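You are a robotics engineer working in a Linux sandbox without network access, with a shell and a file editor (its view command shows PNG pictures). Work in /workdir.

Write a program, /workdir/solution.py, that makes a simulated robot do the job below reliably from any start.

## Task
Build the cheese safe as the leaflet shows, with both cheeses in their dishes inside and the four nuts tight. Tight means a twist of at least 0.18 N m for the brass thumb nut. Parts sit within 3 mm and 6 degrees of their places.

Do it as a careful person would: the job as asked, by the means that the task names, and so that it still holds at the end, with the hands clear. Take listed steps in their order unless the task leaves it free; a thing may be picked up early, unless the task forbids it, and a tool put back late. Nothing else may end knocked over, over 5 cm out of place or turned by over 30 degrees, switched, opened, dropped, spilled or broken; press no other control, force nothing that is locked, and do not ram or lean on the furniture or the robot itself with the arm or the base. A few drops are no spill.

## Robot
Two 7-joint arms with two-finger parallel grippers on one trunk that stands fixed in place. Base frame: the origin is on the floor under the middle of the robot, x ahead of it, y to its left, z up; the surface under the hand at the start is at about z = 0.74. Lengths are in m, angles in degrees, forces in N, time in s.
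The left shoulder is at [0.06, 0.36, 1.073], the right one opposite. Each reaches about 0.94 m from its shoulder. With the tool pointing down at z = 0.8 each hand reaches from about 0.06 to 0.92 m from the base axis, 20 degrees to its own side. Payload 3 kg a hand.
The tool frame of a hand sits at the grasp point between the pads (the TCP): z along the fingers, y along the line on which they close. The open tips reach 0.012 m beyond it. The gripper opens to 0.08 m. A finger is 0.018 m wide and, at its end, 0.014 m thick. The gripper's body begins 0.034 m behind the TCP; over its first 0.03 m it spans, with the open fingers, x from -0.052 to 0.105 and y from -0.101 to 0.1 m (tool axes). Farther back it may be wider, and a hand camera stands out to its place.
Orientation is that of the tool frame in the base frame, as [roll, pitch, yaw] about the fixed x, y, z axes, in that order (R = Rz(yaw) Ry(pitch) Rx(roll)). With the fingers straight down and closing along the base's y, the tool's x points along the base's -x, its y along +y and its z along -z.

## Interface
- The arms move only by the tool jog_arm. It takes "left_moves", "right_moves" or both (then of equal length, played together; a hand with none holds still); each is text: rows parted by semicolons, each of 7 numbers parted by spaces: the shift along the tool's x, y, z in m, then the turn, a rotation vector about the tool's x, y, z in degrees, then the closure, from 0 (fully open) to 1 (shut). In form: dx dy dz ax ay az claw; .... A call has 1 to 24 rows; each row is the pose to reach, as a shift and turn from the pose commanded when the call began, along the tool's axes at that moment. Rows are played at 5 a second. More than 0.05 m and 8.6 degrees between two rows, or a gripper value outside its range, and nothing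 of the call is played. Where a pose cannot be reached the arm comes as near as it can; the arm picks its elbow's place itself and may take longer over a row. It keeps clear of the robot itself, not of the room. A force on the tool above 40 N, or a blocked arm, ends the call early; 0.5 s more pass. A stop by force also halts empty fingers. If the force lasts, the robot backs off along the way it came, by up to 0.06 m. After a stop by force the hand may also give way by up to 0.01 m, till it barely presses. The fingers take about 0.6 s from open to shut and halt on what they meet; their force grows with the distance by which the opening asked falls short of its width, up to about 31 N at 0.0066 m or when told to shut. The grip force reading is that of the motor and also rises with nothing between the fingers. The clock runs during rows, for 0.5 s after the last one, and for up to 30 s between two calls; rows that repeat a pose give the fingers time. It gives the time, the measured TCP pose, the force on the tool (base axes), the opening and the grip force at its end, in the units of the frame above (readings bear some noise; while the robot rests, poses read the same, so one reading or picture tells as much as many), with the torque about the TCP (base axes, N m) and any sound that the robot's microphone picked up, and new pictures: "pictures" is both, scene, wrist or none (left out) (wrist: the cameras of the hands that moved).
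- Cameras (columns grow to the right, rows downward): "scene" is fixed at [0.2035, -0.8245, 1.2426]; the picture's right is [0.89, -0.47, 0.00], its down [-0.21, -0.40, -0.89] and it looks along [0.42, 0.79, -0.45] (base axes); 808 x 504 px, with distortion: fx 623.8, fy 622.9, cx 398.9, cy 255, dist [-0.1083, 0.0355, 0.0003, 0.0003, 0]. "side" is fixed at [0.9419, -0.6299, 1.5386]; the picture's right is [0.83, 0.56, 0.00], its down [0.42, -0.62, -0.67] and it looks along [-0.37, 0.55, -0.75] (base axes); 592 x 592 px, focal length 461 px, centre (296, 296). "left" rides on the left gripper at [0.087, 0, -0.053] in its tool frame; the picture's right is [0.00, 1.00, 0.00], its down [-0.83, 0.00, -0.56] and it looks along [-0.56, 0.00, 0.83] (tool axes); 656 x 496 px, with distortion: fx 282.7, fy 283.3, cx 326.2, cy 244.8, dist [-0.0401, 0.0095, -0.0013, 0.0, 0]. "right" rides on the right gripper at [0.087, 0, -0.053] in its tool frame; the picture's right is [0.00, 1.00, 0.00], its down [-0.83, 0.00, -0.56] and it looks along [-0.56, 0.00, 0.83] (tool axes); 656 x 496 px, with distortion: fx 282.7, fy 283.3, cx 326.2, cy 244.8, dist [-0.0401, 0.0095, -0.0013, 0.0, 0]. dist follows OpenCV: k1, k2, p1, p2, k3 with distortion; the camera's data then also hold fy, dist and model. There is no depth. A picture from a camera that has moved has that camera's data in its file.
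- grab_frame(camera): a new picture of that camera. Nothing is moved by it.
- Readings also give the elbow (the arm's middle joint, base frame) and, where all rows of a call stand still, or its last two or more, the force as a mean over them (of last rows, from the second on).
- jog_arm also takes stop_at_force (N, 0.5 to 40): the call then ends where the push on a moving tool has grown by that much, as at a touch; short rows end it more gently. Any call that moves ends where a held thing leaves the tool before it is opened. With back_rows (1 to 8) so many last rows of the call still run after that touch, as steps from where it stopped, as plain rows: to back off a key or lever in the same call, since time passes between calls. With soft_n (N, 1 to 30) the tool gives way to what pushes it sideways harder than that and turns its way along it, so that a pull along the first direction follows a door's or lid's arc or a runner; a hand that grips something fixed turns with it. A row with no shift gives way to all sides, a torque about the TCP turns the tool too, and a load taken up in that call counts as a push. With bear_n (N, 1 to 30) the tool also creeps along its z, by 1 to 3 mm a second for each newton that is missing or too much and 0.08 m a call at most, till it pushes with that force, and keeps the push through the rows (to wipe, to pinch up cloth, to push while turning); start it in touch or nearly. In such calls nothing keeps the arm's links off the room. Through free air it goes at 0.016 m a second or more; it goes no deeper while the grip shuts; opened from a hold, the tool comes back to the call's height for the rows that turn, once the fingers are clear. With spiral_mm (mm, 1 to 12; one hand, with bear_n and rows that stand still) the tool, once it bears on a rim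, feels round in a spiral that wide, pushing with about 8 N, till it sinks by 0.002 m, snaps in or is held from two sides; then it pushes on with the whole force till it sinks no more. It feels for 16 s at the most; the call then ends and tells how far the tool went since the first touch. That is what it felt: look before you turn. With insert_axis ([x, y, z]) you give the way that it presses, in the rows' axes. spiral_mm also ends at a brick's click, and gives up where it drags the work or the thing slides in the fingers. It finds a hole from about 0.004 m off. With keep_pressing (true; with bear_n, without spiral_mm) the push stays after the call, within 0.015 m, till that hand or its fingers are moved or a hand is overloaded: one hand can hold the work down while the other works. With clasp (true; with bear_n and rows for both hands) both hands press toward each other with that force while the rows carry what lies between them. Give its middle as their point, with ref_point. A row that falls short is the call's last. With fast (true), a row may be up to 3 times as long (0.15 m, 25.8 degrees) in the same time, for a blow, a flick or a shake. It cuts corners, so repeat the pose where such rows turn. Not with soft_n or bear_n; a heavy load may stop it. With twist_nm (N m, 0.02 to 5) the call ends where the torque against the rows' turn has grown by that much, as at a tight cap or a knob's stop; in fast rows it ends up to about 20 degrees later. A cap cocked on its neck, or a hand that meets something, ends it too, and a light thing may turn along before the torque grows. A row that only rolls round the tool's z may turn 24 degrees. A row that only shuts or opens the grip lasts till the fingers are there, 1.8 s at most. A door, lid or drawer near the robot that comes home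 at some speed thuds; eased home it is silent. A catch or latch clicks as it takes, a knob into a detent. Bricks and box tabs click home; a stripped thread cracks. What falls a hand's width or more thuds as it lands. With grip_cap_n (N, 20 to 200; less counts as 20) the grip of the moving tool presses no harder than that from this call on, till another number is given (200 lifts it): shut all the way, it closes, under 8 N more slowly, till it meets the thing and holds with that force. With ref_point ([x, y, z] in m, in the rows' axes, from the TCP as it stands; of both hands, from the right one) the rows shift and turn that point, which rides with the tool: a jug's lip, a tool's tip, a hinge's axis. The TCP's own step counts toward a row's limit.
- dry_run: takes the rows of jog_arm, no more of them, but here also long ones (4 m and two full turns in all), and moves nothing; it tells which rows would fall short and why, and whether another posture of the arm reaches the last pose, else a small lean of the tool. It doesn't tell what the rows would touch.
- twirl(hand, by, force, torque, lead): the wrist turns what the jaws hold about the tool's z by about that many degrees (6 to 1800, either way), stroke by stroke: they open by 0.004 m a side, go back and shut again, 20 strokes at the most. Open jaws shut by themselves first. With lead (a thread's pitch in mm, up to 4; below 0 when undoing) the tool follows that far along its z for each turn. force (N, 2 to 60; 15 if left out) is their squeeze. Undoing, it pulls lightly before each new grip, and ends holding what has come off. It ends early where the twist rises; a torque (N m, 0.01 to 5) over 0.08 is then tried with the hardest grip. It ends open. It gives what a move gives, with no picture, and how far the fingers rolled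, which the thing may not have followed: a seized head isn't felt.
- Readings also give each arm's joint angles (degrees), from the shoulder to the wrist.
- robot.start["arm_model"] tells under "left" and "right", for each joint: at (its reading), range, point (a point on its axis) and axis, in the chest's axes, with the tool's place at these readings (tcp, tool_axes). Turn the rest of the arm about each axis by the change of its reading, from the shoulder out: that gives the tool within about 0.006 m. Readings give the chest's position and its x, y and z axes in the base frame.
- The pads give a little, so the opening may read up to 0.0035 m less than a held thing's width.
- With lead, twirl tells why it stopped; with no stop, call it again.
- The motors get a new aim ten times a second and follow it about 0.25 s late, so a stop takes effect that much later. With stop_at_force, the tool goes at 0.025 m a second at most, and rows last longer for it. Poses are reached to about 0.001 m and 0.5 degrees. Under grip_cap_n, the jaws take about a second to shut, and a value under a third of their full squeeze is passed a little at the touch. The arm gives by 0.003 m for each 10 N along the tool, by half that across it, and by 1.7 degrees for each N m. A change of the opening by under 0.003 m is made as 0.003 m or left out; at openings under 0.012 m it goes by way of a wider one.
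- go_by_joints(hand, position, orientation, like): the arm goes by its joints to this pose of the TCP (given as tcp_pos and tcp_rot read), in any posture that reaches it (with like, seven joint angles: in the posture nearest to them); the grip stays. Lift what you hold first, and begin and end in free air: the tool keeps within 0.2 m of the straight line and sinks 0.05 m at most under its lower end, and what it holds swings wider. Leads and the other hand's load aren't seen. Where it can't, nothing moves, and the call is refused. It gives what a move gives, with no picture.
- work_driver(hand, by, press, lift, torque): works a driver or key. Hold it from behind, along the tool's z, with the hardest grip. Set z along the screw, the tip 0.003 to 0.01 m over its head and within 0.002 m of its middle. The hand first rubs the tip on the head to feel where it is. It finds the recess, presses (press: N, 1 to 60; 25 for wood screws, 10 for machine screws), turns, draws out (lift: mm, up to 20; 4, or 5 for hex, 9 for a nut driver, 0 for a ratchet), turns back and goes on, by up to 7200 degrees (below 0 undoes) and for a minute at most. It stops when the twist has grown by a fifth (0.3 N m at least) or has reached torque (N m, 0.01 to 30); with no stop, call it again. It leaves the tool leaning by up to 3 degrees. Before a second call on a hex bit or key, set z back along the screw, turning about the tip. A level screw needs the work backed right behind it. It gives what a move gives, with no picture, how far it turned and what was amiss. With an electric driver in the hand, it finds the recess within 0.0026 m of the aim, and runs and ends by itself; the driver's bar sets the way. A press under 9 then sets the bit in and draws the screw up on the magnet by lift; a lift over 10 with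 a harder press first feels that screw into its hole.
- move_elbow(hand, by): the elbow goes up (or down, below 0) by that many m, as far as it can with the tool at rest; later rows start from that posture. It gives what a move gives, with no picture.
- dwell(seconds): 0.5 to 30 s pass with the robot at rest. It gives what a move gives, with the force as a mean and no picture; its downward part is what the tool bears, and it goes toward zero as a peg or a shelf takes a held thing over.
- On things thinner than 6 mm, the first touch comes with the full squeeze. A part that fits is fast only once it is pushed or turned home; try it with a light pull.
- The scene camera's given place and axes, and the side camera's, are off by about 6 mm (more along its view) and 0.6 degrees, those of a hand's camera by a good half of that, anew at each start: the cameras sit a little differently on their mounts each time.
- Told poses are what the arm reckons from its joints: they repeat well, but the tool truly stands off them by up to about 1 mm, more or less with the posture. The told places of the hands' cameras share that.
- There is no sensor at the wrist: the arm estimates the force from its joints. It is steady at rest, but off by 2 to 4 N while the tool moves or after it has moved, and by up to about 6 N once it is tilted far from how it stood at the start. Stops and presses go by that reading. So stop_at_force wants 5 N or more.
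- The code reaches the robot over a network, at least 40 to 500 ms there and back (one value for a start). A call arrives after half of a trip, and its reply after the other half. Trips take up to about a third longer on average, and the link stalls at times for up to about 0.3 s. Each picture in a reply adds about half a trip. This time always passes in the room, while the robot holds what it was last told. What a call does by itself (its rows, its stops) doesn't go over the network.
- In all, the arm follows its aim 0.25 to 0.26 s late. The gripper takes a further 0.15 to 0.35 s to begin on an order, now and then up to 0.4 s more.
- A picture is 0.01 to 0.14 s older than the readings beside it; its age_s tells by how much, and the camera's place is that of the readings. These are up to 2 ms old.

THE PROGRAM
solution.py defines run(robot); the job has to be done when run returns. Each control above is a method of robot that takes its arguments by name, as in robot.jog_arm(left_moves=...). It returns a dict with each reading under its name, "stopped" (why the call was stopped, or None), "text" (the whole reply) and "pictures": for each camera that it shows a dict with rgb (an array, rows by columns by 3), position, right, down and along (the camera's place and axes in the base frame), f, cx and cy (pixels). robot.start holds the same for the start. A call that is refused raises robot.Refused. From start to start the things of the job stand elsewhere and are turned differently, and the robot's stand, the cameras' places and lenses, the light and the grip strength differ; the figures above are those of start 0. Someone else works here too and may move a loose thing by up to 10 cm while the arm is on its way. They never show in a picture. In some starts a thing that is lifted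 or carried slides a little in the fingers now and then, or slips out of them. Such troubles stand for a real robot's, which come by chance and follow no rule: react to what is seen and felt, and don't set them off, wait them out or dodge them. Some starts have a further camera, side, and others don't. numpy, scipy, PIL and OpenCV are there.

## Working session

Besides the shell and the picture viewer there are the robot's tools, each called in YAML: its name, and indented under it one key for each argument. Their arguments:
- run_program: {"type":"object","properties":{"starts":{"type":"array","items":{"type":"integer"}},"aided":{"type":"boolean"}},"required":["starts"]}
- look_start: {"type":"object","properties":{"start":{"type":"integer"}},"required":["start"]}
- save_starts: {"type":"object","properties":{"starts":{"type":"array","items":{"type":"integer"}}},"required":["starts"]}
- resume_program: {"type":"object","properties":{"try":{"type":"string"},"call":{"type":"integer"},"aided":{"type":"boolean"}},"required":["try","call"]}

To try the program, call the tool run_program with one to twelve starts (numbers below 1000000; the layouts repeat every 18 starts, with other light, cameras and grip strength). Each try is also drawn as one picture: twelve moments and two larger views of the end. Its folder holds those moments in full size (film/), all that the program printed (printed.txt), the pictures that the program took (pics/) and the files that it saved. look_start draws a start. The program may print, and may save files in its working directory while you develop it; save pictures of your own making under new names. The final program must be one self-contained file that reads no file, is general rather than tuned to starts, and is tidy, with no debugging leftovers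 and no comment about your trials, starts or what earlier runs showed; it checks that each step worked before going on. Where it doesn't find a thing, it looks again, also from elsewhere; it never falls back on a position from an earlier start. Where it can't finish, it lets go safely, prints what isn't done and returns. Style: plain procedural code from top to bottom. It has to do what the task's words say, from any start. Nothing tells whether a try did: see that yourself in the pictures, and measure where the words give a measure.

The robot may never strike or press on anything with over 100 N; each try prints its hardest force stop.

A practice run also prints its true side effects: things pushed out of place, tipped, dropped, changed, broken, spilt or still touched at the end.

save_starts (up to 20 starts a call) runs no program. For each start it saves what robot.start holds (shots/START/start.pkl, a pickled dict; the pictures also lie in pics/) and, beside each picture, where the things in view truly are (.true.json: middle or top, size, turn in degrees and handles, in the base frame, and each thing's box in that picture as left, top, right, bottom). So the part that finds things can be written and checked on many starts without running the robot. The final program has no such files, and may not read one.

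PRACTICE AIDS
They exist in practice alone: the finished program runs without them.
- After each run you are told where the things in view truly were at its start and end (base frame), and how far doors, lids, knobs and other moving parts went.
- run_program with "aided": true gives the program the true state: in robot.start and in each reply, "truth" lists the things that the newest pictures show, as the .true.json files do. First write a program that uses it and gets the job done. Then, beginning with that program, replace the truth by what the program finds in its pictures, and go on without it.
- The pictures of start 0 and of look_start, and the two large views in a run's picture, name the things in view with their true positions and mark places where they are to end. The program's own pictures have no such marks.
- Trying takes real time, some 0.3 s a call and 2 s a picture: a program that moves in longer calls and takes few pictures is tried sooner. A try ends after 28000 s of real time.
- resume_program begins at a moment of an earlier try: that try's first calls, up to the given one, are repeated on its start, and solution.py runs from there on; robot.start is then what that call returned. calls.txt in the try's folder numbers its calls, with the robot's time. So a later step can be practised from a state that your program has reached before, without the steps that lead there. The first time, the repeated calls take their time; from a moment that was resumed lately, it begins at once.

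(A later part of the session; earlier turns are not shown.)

```bash
cd /workdir && ls && ls dev runs | head -100 && wc -l src/*.py && cat dev/build.sh && cat dev/tail.py
```

```text
__pycache__
dev
pics
runs
shots
solution.py
src
start0
dev:
build.sh
bundle.py
common.py
e1.py
e2.py
e3.py
e4.py
ed.py
fake.py
geom.py
leaf.pkl
lib0.py
m_left0.png
m_left1.png
m_right0.png
m_right1.png
m_scene0.png
m_scene1.png
mk_fake.py
off.py
show.py
sv.py
t_survey.py
tab.py
tab.txt
tail.py
v.png
x1.py
x2.py
x3.py
x4.py
x5.py
x6.py
x7.py
x8.py
x9.py

runs:
002_start1
003_start0
004_start8
005_start0
006_start18
006_start19
006_start21
006_start22
007_start19
007_start22
008_start2
009_start11
009_start2
009_start8
010_start8
011_start8
012_start8
013_start8
014_start0
014_start1
014_start10
014_start3
015_start0
015_start1
015_start10
015_start3
016_start0
  139 src/a_head.py
  162 src/b_motion.py
  210 src/c_vision.py
  107 src/d_shapes.py
  186 src/e_search.py
  115 src/f_survey.py
  181 src/g_plan.py
  330 src/h_handle.py
   30 src/z_run.py
 1460 total
#!/bin/bash
# build.sh            -> clean solution.py
# build.sh dev [checkpoint.pkl] [extra.py] -> with dev tail
cd /workdir; cat src/*.py > solution.py
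if [ "$1" = dev ]; then cat dev/tail.py >> solution.py; shift
 for a in "$@"; do case $a in
  *.pkl) python3 -c "import sys,base64,zlib;print('RESUME=%r'%base64.b64encode(zlib.compress(open('$a','rb').read())).decode())" >> solution.py;;
  *.py) cat $a >> solution.py;; esac; done
fi
python3 -m py_compile solution.py && wc -l solution.py


# ===== dev tail =====
import pickle, copy, sys, time as _time
np.set_printoptions(precision=1, suppress=True, linewidth=200)
DEV = {'n': 0, 'views': 0, 'grasp': (0, None)}
def say(*a): print('[%d]' % DEV['n'], *a, file=DEV.setdefault('log', None) or DEV.__setitem__('log', open('log.txt', 'w', buffering=1)) or DEV['log'])
def event(*a): say('EVENT', *a); DEV.setdefault('events', []).append('[%d] ' % DEV['n'] + ' '.join(map(str, a)))
class Spy:
    def __init__(s, r): s._r = r; s.start = r.start; s.Refused = r.Refused
    def __getattr__(s, name):
        f = getattr(s._r, name)
        def g(**k):
            DEV['n'] += 1
            r = f(**k)
            if r.get('truth'): DEV['truth'] = r['truth']
            if 'grip_cap_n' in k: DEV['grasp'] = (r['time'], DEV.get('kind'))
            st = r.get('stopped')
            if st:
                if 'left the tool' in st or 'left the' in st: event('SLIP', DEV['grasp'][1], '%.1fs' % (r['time'] - DEV['grasp'][0]), [np.array(r[h + '_tcp_pos']) * 1e3 for h in HANDS if h + '_moves' in k]); say(st)
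                elif 'as much as was asked' in st or 'twist' in st: say(name, 'stop:', st[:70], {q: r[q] for q in ('fingers rolled',) if q in r})
                else: event(name, 'STOPPED', st[:150])
            extra = [l for l in r['text'].split('\n') if not l.startswith(('time', 'left_', 'right_', 'chest', 'stops so', 'stopped', 'truth')) and 'joints allow' not in l]
            if any('leant' in l for l in extra): event(extra)
            for h in HANDS:
                if h + '_moves' in k or k.get('hand') == h:
                    open('track.txt', 'a').write('%d %s %s t=%.1f p %s rot %s w %.1f F %s elbow %s q %s\n' % (DEV['n'], sys._getframe(2).f_code.co_name, h[0], r['time'], np.array(r[h + '_tcp_pos']) * 1e3, np.array(r[h + '_tcp_rot']), r[h + '_gripper_width'] * 1e3, np.array(r[h + '_ft_force']), np.round(np.array(r[h + '_elbow']) * 1e3).astype(int), np.round(r[h + '_joint angles']).astype(int)))
            if extra and name != 'grab_frame': say(name, extra[:4].__repr__()[:300])
            return r
        return g
def state():
    return copy.deepcopy({k: v for k, v in now.items() if k not in ('robot', 'reply', 'margin')})
_look = look
def look(name):
    v = _look(name); DEV['views'] += 1
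    d = dict(v); d['rgb'] = v['rgb'].astype(np.float16); d['now'] = state(); d['call'] = DEV['n']; d['truth'] = DEV.get('truth')
    f = sys._getframe(1)
    if f.f_code.co_name == 'inspect': f = f.f_back
    d['caller'] = f.f_code.co_name; L = f.f_locals
    d['locals'] = copy.deepcopy({k: L[k] for k in ('kind', 'held', 'seat', 'part', 'plan') if k in L})
    pickle.dump(d, open('v%03d.pkl' % DEV['n'], 'wb'))
    return v
_fit = fit
def fit(views, shape, pose, doubt, *a, **k):
    p, q = _fit(views, shape, pose, doubt, *a, **k)
    if len(views) == 1 or k.get('calibrate'):
        d = inverse(pose) @ p
        say('   fit %s/%s share %.2f d %s rot %s at %s' % (sys._getframe(1).f_code.co_name, getattr(shape, '__name__', ''), q, d[:3, 3] * 1e3, Rotation.from_matrix(d[:3, :3]).as_rotvec(degrees=True), p[:3, 3] * 1e3))
    return p, q
def checkpoint(label=''):
    d = state(); d['margin'] = now.get('margin'); d['n'] = DEV['n']
    if d['margin'] is not None: d['margin'] = d['margin'].astype(np.float16)
    pickle.dump(d, open('cp%03d.pkl' % DEV['n'], 'wb')); say('CHECKPOINT %s t=%.0f' % (label, now['reply']['time']))
def watch(name, before=None, after=None):
    f = globals().get(name)
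    if f is None: return
    def g(*a, **k):
        if before: before(*a, **k)
        r = f(*a, **k)
        if after: after(r, *a, **k)
        return r
    g.__name__ = name; globals()[name] = g
for _n in ('fit_part', 'set_aside', 'tighten'): watch(_n, lambda part, *a, _n=_n, **k: (DEV.update(kind=part['kind']), checkpoint(_n + ' ' + part['kind'])), lambda r, part, *a, _n=_n, **k: r or event(_n, part['kind'], 'FAILED'))
watch('arrange', lambda: checkpoint('arrange'))
watch('slide_base', lambda s: (DEV.update(kind='base'), say('slide', s * 1e3)), lambda r, s: r or event('slide failed'))
watch('take', None, lambda p, *a: p and say('  plan', p['hand'], p['grip']['yaw'], p['grip']['tilt'], p['grip']['offset'], round(p['cost'], 1), 'w', width(p['hand'])))
watch('find_again', lambda part, *a: event('find_again', part['kind'], part['pose'][:3, 3] * 1e3), lambda r, part, *a: event('  ->', r, part['pose'][:3, 3] * 1e3, [(t['name'][-6:], t['centre'], t['tilt']) for t in DEV.get('truth') or [] if t['tilt'] > 8]))
watch('insert', None, lambda r, hand, goal, *a: (say if r else event)('  insert', DEV['kind'], r, (tool(hand) - goal)[:3, 3] * 1e3, force(hand)))
watch('sits', None, lambda r, part, *a: r or event('not sits', part['kind']))
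watch('find_safe', None, lambda r, *a: r or event('safe not found'))
watch('grooves_along_xy', None, lambda r, *a: say('  grooves %.2f' % r[1]))
def restore(robot, d):
    DEV['n'] = d.pop('n'); now.update(d); now['robot'] = robot; now['reply'] = robot.start
def resumed(robot):
    print(build())
    for hand in HANDS: go_over(hand, rest_pose(hand))
_run = run
def run(robot):
    robot = Spy(robot); t0 = _time.process_time()
    try:
        if 'RESUME' in globals():
            import base64, zlib
            restore(robot, pickle.loads(zlib.decompress(base64.b64decode(RESUME)))); resumed(robot)
        else:
            _run(robot)
    except Exception:
        import traceback; event('CRASH', traceback.format_exc()[-500:])
    finally:
        print('\n'.join(DEV.get('events', [])[:14]))
        print('END t=%.0f calls %d views %d cpu %.0f' % (now['reply']['time'], DEV['n'], DEV['views'], _time.process_time() - t0))
```

```bash
cd /workdir && cat src/a_head.py src/b_motion.py src/c_vision.py
```

```text
"""Builds the cheese safe: cheeses, corner posts, back board, gauze panels, roof and thumb nuts."""
import itertools

import cv2
import numpy as np
from scipy import ndimage
from scipy.spatial.transform import Rotation

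HANDS = ("left", "right")
SIDE = {"left": 1, "right": -1}
UP = np.array([0.0, 0.0, 1.0])

# Sizes of the kit (m). Heights of the safe count from the table.
TABLE = 0.74
PLATE_HALF, PLATE_TOP, SILL_TOP = 0.1, 0.022, 0.028
DISH_RADIUS, DISH_FLOOR, DISH_RIM = 0.033, 0.024, 0.0315
ROD_OFFSET, ROD_RADIUS, ROD_TOP = 0.082, 0.003, 0.147
CORNERS = ROD_OFFSET * np.array([(1, 1, 0), (-1, 1, 0), (-1, -1, 0), (1, -1, 0)])
POST_HALF, POST_LENGTH, POST_PITCH = 0.012, 0.1, 0.058
PANEL_HALF, PANEL_THICK, PANEL_HEIGHT, PANEL_PITCH = 0.0743, 0.006, 0.093, 0.048
HOLDER_FLOOR = 0.012
ROOF_HALF, ROOF_THICK, ROOF_HOLE, ROOF_TOP = 0.103, 0.01, 0.004, 0.132
HANDLE_HALF, HANDLE_THICK, HANDLE_HEIGHT = 0.035, 0.016, 0.026
CHEESE_RADIUS, CHEESE_HEIGHT, CHEESE_ROUND = 0.0275, 0.038, 0.006
LEAFLET_HALF, LEAFLET_HEIGHT, LEAFLET_LEAN = 0.21, 0.3, 30
NUT_RADIUS, NUT_HOLE, NUT_HEIGHT, NUT_KNURL = 0.0133, 0.0037, 0.016, 0.012
NUT_THREAD, NUT_PITCH = 0.007, 0.001

# The arm.
UPPER_ARM, FOREARM, WRIST_OFFSET, WRIST_TO_TCP = 0.3266, 0.3928, 0.088, 0.207
OPEN = 0.08
TRAVEL_HEIGHT = TABLE + 0.28

# How the colour changes from outside an outline to inside it (red, green, blue).
GREEN = (-0.7, 0.7, 0.0)
NOT_GREEN = (0.7, -0.7, 0.0)
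WHITE = (0.0, 0.0, 1.0)
GREY = (-0.7, 0.0, 0.7)
LIGHT = (0.58, 0.58, 0.58)
DARK = (-0.58, -0.58, -0.58)
ANY = (0.0, 0.0, 0.0)
# Pictures are balanced so that the table top has this colour.
WOOD = np.array([1.0, 0.74, 0.46])

# What the program knows: the robot, its last reply, the hands' state and the things found.
now = {}


# ---------------------------------------------------------------- poses (4 x 4 matrices) and boxes

def pose_of(position, yaw=0.0):
    pose = np.eye(4)
    pose[:3, :3] = Rotation.from_euler("z", yaw, degrees=True).as_matrix()
    pose[:3, 3] = position
    return pose


def nudge(step):
    """The pose made of a shift (m) and a rotation vector (radians)."""
    pose = np.eye(4)
    pose[:3, :3] = Rotation.from_rotvec(step[3:]).as_matrix()
    pose[:3, 3] = step[:3]
    return pose


def inverse(pose):
    return np.linalg.inv(pose)


def apply(pose, points):
    return np.asarray(points, float) @ pose[:3, :3].T + pose[:3, 3]


def shifted(pose, shift):
    return pose_of(shift) @ pose


def yaw_of(pose):
    return np.degrees(np.arctan2(pose[1, 0], pose[0, 0]))


def lean_of(pose):
    return np.degrees(np.arccos(min(1.0, abs(pose[2, 2]))))


def gap(a, b):
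    """The level distance between two poses."""
    return np.linalg.norm(a[:2, 3] - b[:2, 3])


def wrap(angle, period=360.0):
    return (angle + period / 2) % period - period / 2


def unit(vectors):
    return vectors / np.maximum(np.linalg.norm(vectors, axis=-1, keepdims=True), 1e-12)


def tool_pose(position, yaw, tilt=0.0, lean=0.0):
    """Fingers down. At yaw 0 the camera is on the robot's side and a tilt points the fingers ahead."""
    turn = Rotation.from_euler("ZYX", [yaw, -tilt, lean], degrees=True).as_matrix()
    pose = pose_of(position)
    pose[:3, :3] = turn @ np.diag([-1.0, 1.0, -1.0])
    return pose


def box(pose, low, high):
    low, high = np.array(low, float), np.array(high, float)
    return pose @ pose_of((low + high) / 2), (high - low) / 2


def box_distance(solid, points):
    outside = np.abs(apply(inverse(solid[0]), points)) - solid[1]
    return np.linalg.norm(np.maximum(outside, 0), axis=-1) + np.minimum(outside.max(axis=-1), 0)


def floor_distance(solids, points):
    """The level distance from points to the nearest of some upright boxes."""
    distance = np.full(points.shape[:-1], 9.0)
    for frame, half in solids:
        if lean_of(frame) < 10:
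            distance = np.minimum(distance, box_distance((frame, half + UP), points))
    return distance


def hidden(eye, points, solids, margin):
    """Which points lie behind one of the boxes, these grown by the margin."""
    blocked = np.zeros(points.shape[:-1], bool)
    for frame, half in solids:
        back = inverse(frame)
        start = apply(back, eye)
        rays = apply(back, points) - start
        rays[np.abs(rays) < 1e-9] = 1e-9
        first, second = (-half - margin - start) / rays, (half + margin - start) / rays
        enter, leave = np.minimum(first, second).max(axis=-1), np.maximum(first, second).min(axis=-1)
        blocked |= (enter < leave) & (enter < 1) & (leave > 0)
    return blocked


# ---------------------------------------------------------------- moving the arms

def tool(hand):
    pose = pose_of(now["reply"][hand + "_tcp_pos"])
    pose[:3, :3] = Rotation.from_euler("xyz", now["reply"][hand + "_tcp_rot"], degrees=True).as_matrix()
    return pose


def width(hand):
    return now["reply"][hand + "_gripper_width"]


def force(hand):
    return np.array(now["reply"][hand + "_ft_force"])


def bearing(hand, position):
    """The direction in which a point lies from the shoulder."""
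    way = position[:2] - now["shoulder"][hand][:2]
    return np.degrees(np.arctan2(way[1], way[0]))


def wrist_turn(hand, pose):
    """How far the last joint is from the middle of its range at this pose."""
    heading = np.degrees(np.arctan2(-pose[0, 1], pose[1, 1]))
    return wrap(heading - bearing(hand, pose[:3, 3]) + 45 * SIDE[hand])


def line_to(hand, start, goal, stride, turn):
    """Poses along a straight line. The wrist turns the way that its range allows."""
    swing = (wrist_turn(hand, goal) - wrist_turn(hand, start)
             + wrap(bearing(hand, goal[:3, 3]) - bearing(hand, start[:3, 3])))
    rest = Rotation.from_matrix(start[:3, :3].T @ pose_of((0, 0, 0), -swing)[:3, :3] @ goal[:3, :3]).as_rotvec()
    shift = goal[:3, 3] - start[:3, 3]
    count = int(np.ceil(max(np.linalg.norm(shift) / stride, np.hypot(swing, np.degrees(np.linalg.norm(rest))) / turn,
                            1e-6)))
    poses = []
    for share in np.arange(1, count + 1) / count:
        pose = pose_of(start[:3, 3] + share * shift, share * swing)
        pose[:3, :3] = pose[:3, :3] @ start[:3, :3] @ Rotation.from_rotvec(share * rest).as_matrix()
        poses.append(pose)
    return poses


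def rows_text(hand, start, poses):
    rows = []
    for pose in poses:
        step = inverse(start) @ pose
        turn = Rotation.from_matrix(step[:3, :3]).as_rotvec(degrees=True)
        rows.append(" ".join("%.5f" % value for value in (*step[:3, 3], *turn, 1 - now["opening"][hand] / OPEN)))
    return ";".join(rows)


def play(paths, **options):
    """Plays a list of poses for each hand given. Returns False if the robot stopped early."""
    count = max(len(path) for path in paths.values())
    paths = {hand: path + path[-1:] * (count - len(path)) for hand, path in paths.items()}
    starts = {hand: tool(hand) for hand in paths}
    for first in range(0, count, 20):
        rows = {hand + "_moves": rows_text(hand, starts[hand], path[first:first + 20]) for hand, path in paths.items()}
        now["reply"] = now["robot"].jog_arm(**rows, **options)
        if now["reply"]["stopped"]:
            return False
        starts = {hand: path[min(first + 20, count) - 1] for hand, path in paths.items()}
    return True


def move(hand, *goals, stride=0.045, settle=0, **options):
    """Goes through the goals in straight lines."""
    path = [tool(hand)]
    for goal in goals:
        path += line_to(hand, path[-1], goal, stride, 8.0)
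    return play({hand: path[1:] + path[-1:] * settle}, **options)


def move_both(goals, settle=0):
    paths = {hand: line_to(hand, tool(hand), goal, 0.045, 8.0) for hand, goal in goals.items()}
    return play({hand: path + path[-1:] * settle for hand, path in paths.items()})


def set_fingers(hand, opening, **options):
    now["opening"][hand] = opening
    return play({hand: [tool(hand)] * 3}, **options)


def raised(pose, height):
    return shifted(pose, (0, 0, max(0.0, height - pose[2, 3])))


def rest_pose(hand):
    return tool_pose((0.36, 0.38 * SIDE[hand], TABLE + 0.39), 0)


def arm_joints(hand, pose):
    """Wrist and elbow for a pose of the tool, and by how much the arm could stretch further."""
    shoulder, axis = now["shoulder"][hand], pose[:3, 2]
    flange = pose[:3, 3] - WRIST_TO_TCP * axis
    inward = unit((shoulder - flange) - (shoulder - flange) @ axis * axis)
    wrist = flange + WRIST_OFFSET * inward
    span = np.linalg.norm(wrist - shoulder)
    along = (wrist - shoulder) / span
    run = (UPPER_ARM ** 2 - FOREARM ** 2 + span ** 2) / (2 * span)
    elbow = shoulder + run * along + np.sqrt(max(0.0, UPPER_ARM ** 2 - run ** 2)) * unit(UP - along[2] * along)
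    return wrist, elbow, UPPER_ARM + FOREARM - span


def spare_reach(hand, pose):
    return arm_joints(hand, pose)[2]


def within_reach(hand, pose, spare=0.01):
    """The pose, drawn toward the shoulder if need be."""
    for _ in range(4):
        lack = max(0.0, spare - spare_reach(hand, pose))
        pose = shifted(pose, lack * unit((now["shoulder"][hand] - pose[:3, 3]) * (1, 1, 0)))
    return pose


def arm_balls(hand, pose, opening):
    """Fingers, hand, camera, wrist and forearm as balls: their middles and their radii."""
    balls = [(0, sign * (opening / 2 + out), z, radius) for sign in (1, -1)
             for out, z, radius in ((0.007, 0.002, 0.009), (0.011, -0.012, 0.011), (0.015, -0.026, 0.013))]
    balls += [(0, y, z, 0.024) for y in np.linspace(-0.08, 0.08, 9) for z in (-0.058, -0.09)]
    balls += [(-0.034, 0, -0.056, 0.022), (0.091, 0, -0.067, 0.024), (0.055, 0, -0.09, 0.02), (0, 0, -0.135, 0.05),
              (0, 0, -0.185, 0.07), (0, 0, -0.24, 0.065)]
    balls = np.array(balls)
    wrist, elbow, _ = arm_joints(hand, pose)
    aside = unit(np.cross(wrist - now["shoulder"][hand], UP))
    arm = [wrist + share * (elbow - wrist) + out * aside for share in (0, 0.2, 0.4, 0.7) for out in (0, 0.07)]
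    return np.vstack([apply(pose, balls[:, :3]), arm]), np.r_[balls[:, 3], [0.06] * len(arm)]


def clearances(hand, poses, openings, solids):
    """How far each of the arm's balls is from the table and the boxes, at each pose."""
    middles, radii = (np.array(values) for values in zip(*map(arm_balls, [hand] * len(poses), poses, openings)))
    return np.min([middles[..., 2] - TABLE] + [box_distance(solid, middles) for solid in solids], 0) - radii


def make_room(hand):
    """Sends the other arm to its resting place."""
    other = HANDS[1 - HANDS.index(hand)]
    if gap(tool(other), rest_pose(other)) > 0.02:
        go_over(other, rest_pose(other))


def go_over(hand, goal, settle=0, load=((0, 0, 0),)):
    """Goes to the goal over everything on the table. The load is points, in the tool's frame, of what it carries."""
    for height in TRAVEL_HEIGHT + 0.03 * np.arange(5):
        ends = [within_reach(hand, raised(pose, height)) for pose in (tool(hand), goal)]
        path = line_to(hand, *ends, 0.03, 8.0)
        carried = np.array([apply(pose, load) for pose in path])
        if (clearances(hand, path, [OPEN] * len(path), now["fixtures"]).min() > 0.02
                and all(box_distance(solid, carried).min() > 0.03 for solid in now["fixtures"])):
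            break
    return move(hand, *ends, goal, settle=settle)


def travel(hand, goal, load=((0, 0, 0),)):
    make_room(hand)
    return go_over(hand, goal, 1, load)


# ---------------------------------------------------------------- pictures

def camera_pose(picture):
    pose = pose_of(picture["position"])
    pose[:3, :3] = Rotation.from_matrix(np.stack([picture[axis] for axis in ("right", "down", "along")], 1)).as_matrix()
    return pose


def view_of(name, picture):
    view = {"name": name, "rgb": cv2.GaussianBlur(picture["rgb"].astype(np.float32), (0, 0), 0.7) * now["balance"][name],
            "focal": np.array([picture["f"], picture.get("fy", picture["f"])]),
            "centre": np.array([picture["cx"], picture["cy"]]), "dist": picture.get("dist", np.zeros(5)),
            "told": camera_pose(picture), "solids": []}
    if name in HANDS:
        frame, half = tool(name), width(name) / 2
        view["tool"] = frame
        view["solids"] = [box(frame, (-0.022, -0.105, -0.11), (0.022, 0.105, -0.033))]
        for flip in (frame, frame @ pose_of((0, 0, 0), 180)):
            view["solids"] += [box(flip, (-0.009, half, -0.01), (0.009, half + 0.016, 0.012)),
                               box(flip, (-0.01, half + 0.004, -0.018), (0.01, half + 0.021, -0.004)),
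                               box(flip, (-0.011, half + 0.004, -0.036), (0.011, half + 0.028, -0.016))]
    return view


def look(name):
    return view_of(name, now["robot"].grab_frame(camera=name)["pictures"][name])


def eye_of(view):
    return view["tool"] @ now["mount"][view["name"]] if "tool" in view else view["told"]


def project(view, eye, points):
    """Pixels of the points, and whether they lie in the picture."""
    local = apply(inverse(eye), points)
    flat = local[..., :2] / np.maximum(local[..., 2:], 1e-3)
    x, y = flat[..., 0], flat[..., 1]
    k1, k2, p1, p2, _ = view["dist"]
    r2 = x * x + y * y
    radial = 1 + k1 * r2 + k2 * r2 * r2
    bent = np.stack([x * radial + 2 * p1 * x * y + p2 * (r2 + 2 * x * x),
                     y * radial + p1 * (r2 + 2 * y * y) + 2 * p2 * x * y], -1)
    pixels = np.clip(bent * view["focal"] + view["centre"], -5000, 5000)
    inside = (pixels > 3).all(-1) & (pixels < np.array(view["rgb"].shape[1::-1]) - 4).all(-1)
    return pixels, inside & (local[..., 2] > 0.02) & (r2 < 3)


def sample(view, pixels, method=cv2.INTER_LINEAR):
    """Colours at a two-dimensional array of pixels."""
    return cv2.remap(view["rgb"], pixels.astype(np.float32), None, method, borderMode=cv2.BORDER_REPLICATE)


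def colours_at(view, points):
    """Colours at a two-dimensional array of points, and which of these points lie in the picture."""
    pixels, inside = project(view, eye_of(view), points)
    return sample(view, pixels), inside


def greenness(colours):
    """1 on the kit's green paint, 0 on wood, brass and white."""
    red, green = colours[..., 0], colours[..., 1]
    return np.clip((green - red) / (green + red + 10) / 0.08, 0, 1)


def paleness(colours):
    """1 on white, grey and green, 0 on wood, brass and cheese."""
    return np.clip((colours[..., 2] / (colours[..., 0] + 3) - 0.56) / 0.14, 0, 1)


def woodness(colours):
    return (np.abs(colours / (colours[..., :1] + 1) - WOOD)[..., 1:] < (0.08, 0.11)).all(-1)


# ---------------------------------------------------------------- fitting outlines to pictures
# An outline is an array with a row for each point: place, direction along it, direction out of it, colour change.

def edge(start, end, out, change, count):
    start, end = np.array(start, float), np.array(end, float)
    points = start + (np.arange(count)[:, None] + 0.5) / count * (end - start)
    return np.hstack([points, np.tile(np.r_[unit(end - start), out, change], (count, 1))])


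def ring(centre, radius, change, count):
    angles = np.arange(count) * 2 * np.pi / count
    out = np.stack([np.cos(angles), np.sin(angles), 0 * angles], 1)
    return np.hstack([centre + radius * out, np.cross(UP, out), out, np.tile(change, (count, 1))])


def facing(outline, eye):
    return ((eye - outline[:, :3]) * outline[:, 6:9]).sum(1) > 0


def flanks(eye, centre, radius, low, high, change, count):
    """The two sides of an upright cylinder as the eye sees them."""
    toward = (eye - (*centre, 0)) * (1, 1, 0)
    distance = np.linalg.norm(toward)
    if distance < 1.5 * radius + 0.2 * (eye[2] - high):
        return np.zeros((0, 12))
    toward, cosine = toward / distance, radius / distance
    outs = [cosine * toward + sign * np.sqrt(1 - cosine ** 2) * np.cross(UP, toward) for sign in (1, -1)]
    return np.vstack([edge((*centre, low) + radius * out, (*centre, high) + radius * out, out, change, count)
                      for out in outs])


def block(eye, low, high, change, spacing, inner=ANY):
    """The edges of a box that the eye sees: its contour with the given change, the others with the inner one."""
    corners, parts = np.array([low, high], float), []
    for axis, ends in itertools.product(range(3), itertools.product((0, 1), repeat=2)):
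        across = [(axis + 1) % 3, (axis + 2) % 3]
        start, end, out = corners[0].copy(), corners[1].copy(), np.zeros(3)
        start[across] = end[across] = corners[ends, across]
        out[across] = np.array(ends) * 2 - 1
        seen = ((eye - start) * out)[across] > 0
        if seen.any():
            count = max(3, int((end[axis] - start[axis]) / spacing))
            trim = 0.001 * np.eye(3)[axis]
            parts.append(edge(start + trim, end - trim, out, inner if seen.all() else change, count))
    return np.vstack(parts)


def placed(pose, outline):
    turn = pose[:3, :3].T
    return np.hstack([apply(pose, outline[:, :3]), outline[:, 3:6] @ turn, outline[:, 6:9] @ turn, outline[:, 9:]])


def seen_outline(view, eye, shape, pose, solids):
    """The points of the outline that the view shows, their pixels and their outward normals there."""
    outline = shape(apply(inverse(pose), eye[:3, 3]))
    world = placed(pose, outline)
    pixels, inside = project(view, eye, world[:, :3])
    inside &= ~hidden(eye[:3, 3], world[:, :3], view["solids"] + list(solids), 0.001)
    outline, world, pixels = outline[inside], world[inside], pixels[inside]
    normals = unit(project(view, eye, world[:, :3] + 1e-4 * world[:, 3:6])[0] - pixels)[:, ::-1] * (1, -1)
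    outward = ((project(view, eye, world[:, :3] + 1e-4 * world[:, 6:9])[0] - pixels) * normals).sum(1)
    return outline, pixels, normals * np.where(outward < 0, -1, 1)[:, None]


def edge_strength(steps, changes):
    return np.where(changes.any(-1), (steps * changes).sum(-1), np.linalg.norm(steps, axis=-1))


def scan(views, shape, poses, shifts, solids=()):
    """Of all the poses with all the shifts, the one at which most of the outline lies on edges."""
    scores = np.zeros((len(poses), len(shifts)))
    for view, (index, pose) in itertools.product(views, enumerate(poses)):
        eye = eye_of(view)
        outline, _, normals = seen_outline(view, eye, shape, pose, solids)
        if len(outline):
            pixels = project(view, eye, apply(pose, outline[:, :3]) + shifts[:, None])[0]
            inner, outer = (sample(view, pixels + out * normals) for out in (-1.3, 1.3))
            strength = edge_strength(inner - outer, outline[:, 9:]) / (3 + 0.06 * outer.mean(-1))
            scores[index] += np.tanh(np.maximum(strength, 0) ** 2).sum(1) / np.sqrt(len(outline))
    index, shift = np.unravel_index(np.argmax(scores), scores.shape)
    return shifted(poses[index], shifts[shift])


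def match_edges(view, eye, shape, pose, reach, solids):
    """Looks across each point of the outline for its edge. Returns points, pixels found, normals and found flags."""
    outline, pixels, normals = seen_outline(view, eye, shape, pose, solids)
    if not len(outline):
        return outline[:, :3], pixels, normals, np.zeros(0, bool)
    offsets = np.arange(-reach - 1, reach + 1.01, 0.5)
    spots = pixels[:, None] + offsets[None, :, None] * normals[:, None]
    sideways = normals[:, None, ::-1] * (1, -1)
    profiles = sum(sample(view, spots + step * sideways, cv2.INTER_CUBIC) for step in (-1, 0, 1)) / 3
    strength = edge_strength(profiles[:, :-2] - profiles[:, 2:], outline[:, None, 9:])
    before, middle, after = strength[:, :-2], strength[:, 1:-1], strength[:, 2:]
    offsets = offsets[2:-2]
    peaks = (middle >= before) & (middle >= after) & (middle > 1.0 + 0.015 * profiles[:, 2:-2].mean(2))
    best = np.argmax(peaks * np.sqrt(np.abs(middle)) * np.exp(-0.5 * (offsets / reach) ** 2), 1)
    before, middle, after, found = (values[np.arange(len(best)), best] for values in (before, middle, after, peaks))
    offset = offsets[best] + found * 0.25 * (before - after) / np.minimum(before - 2 * middle + after, -1e-6)
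    return outline[:, :3], pixels + offset[:, None] * normals, normals, found


def fit(views, shape, pose, doubt, reaches=(8, 4, 2, 1.5), solids=(), calibrate=False):
    """Moves the pose till the shape's outline lies on the edges in the views.

    doubt tells how far the pose may be off: x, y, z in m, then roll, pitch, yaw in degrees. With calibrate, the
    camera's place on its hand is corrected as well. Returns the pose and the share of the outline that was found.
    """
    doubt = np.r_[doubt[:3], np.radians(doubt[3:]), np.array([0.005] * 3 + [0.01] * 3) * calibrate]
    free = np.flatnonzero(doubt)
    eyes = [eye_of(view) for view in views]
    state = np.zeros(12)

    def misses(guess):
        return np.concatenate([
            ((project(view, eye @ nudge(guess[6:]), apply(pose @ nudge(guess[:6]), points))[0] - pixels) * normals).sum(1)
            for view, eye, (points, pixels, normals, _) in zip(views, eyes, matches)])

    for reach in reaches:
        matches = [match_edges(view, eye @ nudge(state[6:]), shape, pose @ nudge(state[:6]), reach, solids)
                   for view, eye in zip(views, eyes)]
        found = np.concatenate([match[3] for match in matches])
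        if found.sum() < 8:
            return pose, 0.0
        errors = misses(state)
        slopes = np.stack([(misses(state + 1e-5 * np.eye(12)[index]) - errors) / 1e-5 for index in free], 1)
        step = np.zeros(len(free))
        for scale in np.geomspace(reach, max(0.35, reach / 6), 8):
            weights = found / (1 + ((errors + slopes @ step) / scale) ** 2) ** 2
            step = -np.linalg.solve(slopes.T @ (slopes * weights[:, None]) + np.diag(doubt[free] ** -2.0),
                                    slopes.T @ (weights * errors) + state[free] / doubt[free] ** 2)
        state[free] += step
    if calibrate:
        now["mount"][views[0]["name"]] = now["mount"][views[0]["name"]] @ nudge(state[6:])
    return pose @ nudge(state[:6]), float(np.mean(found & (np.abs(misses(state)) < 0.8)))
```

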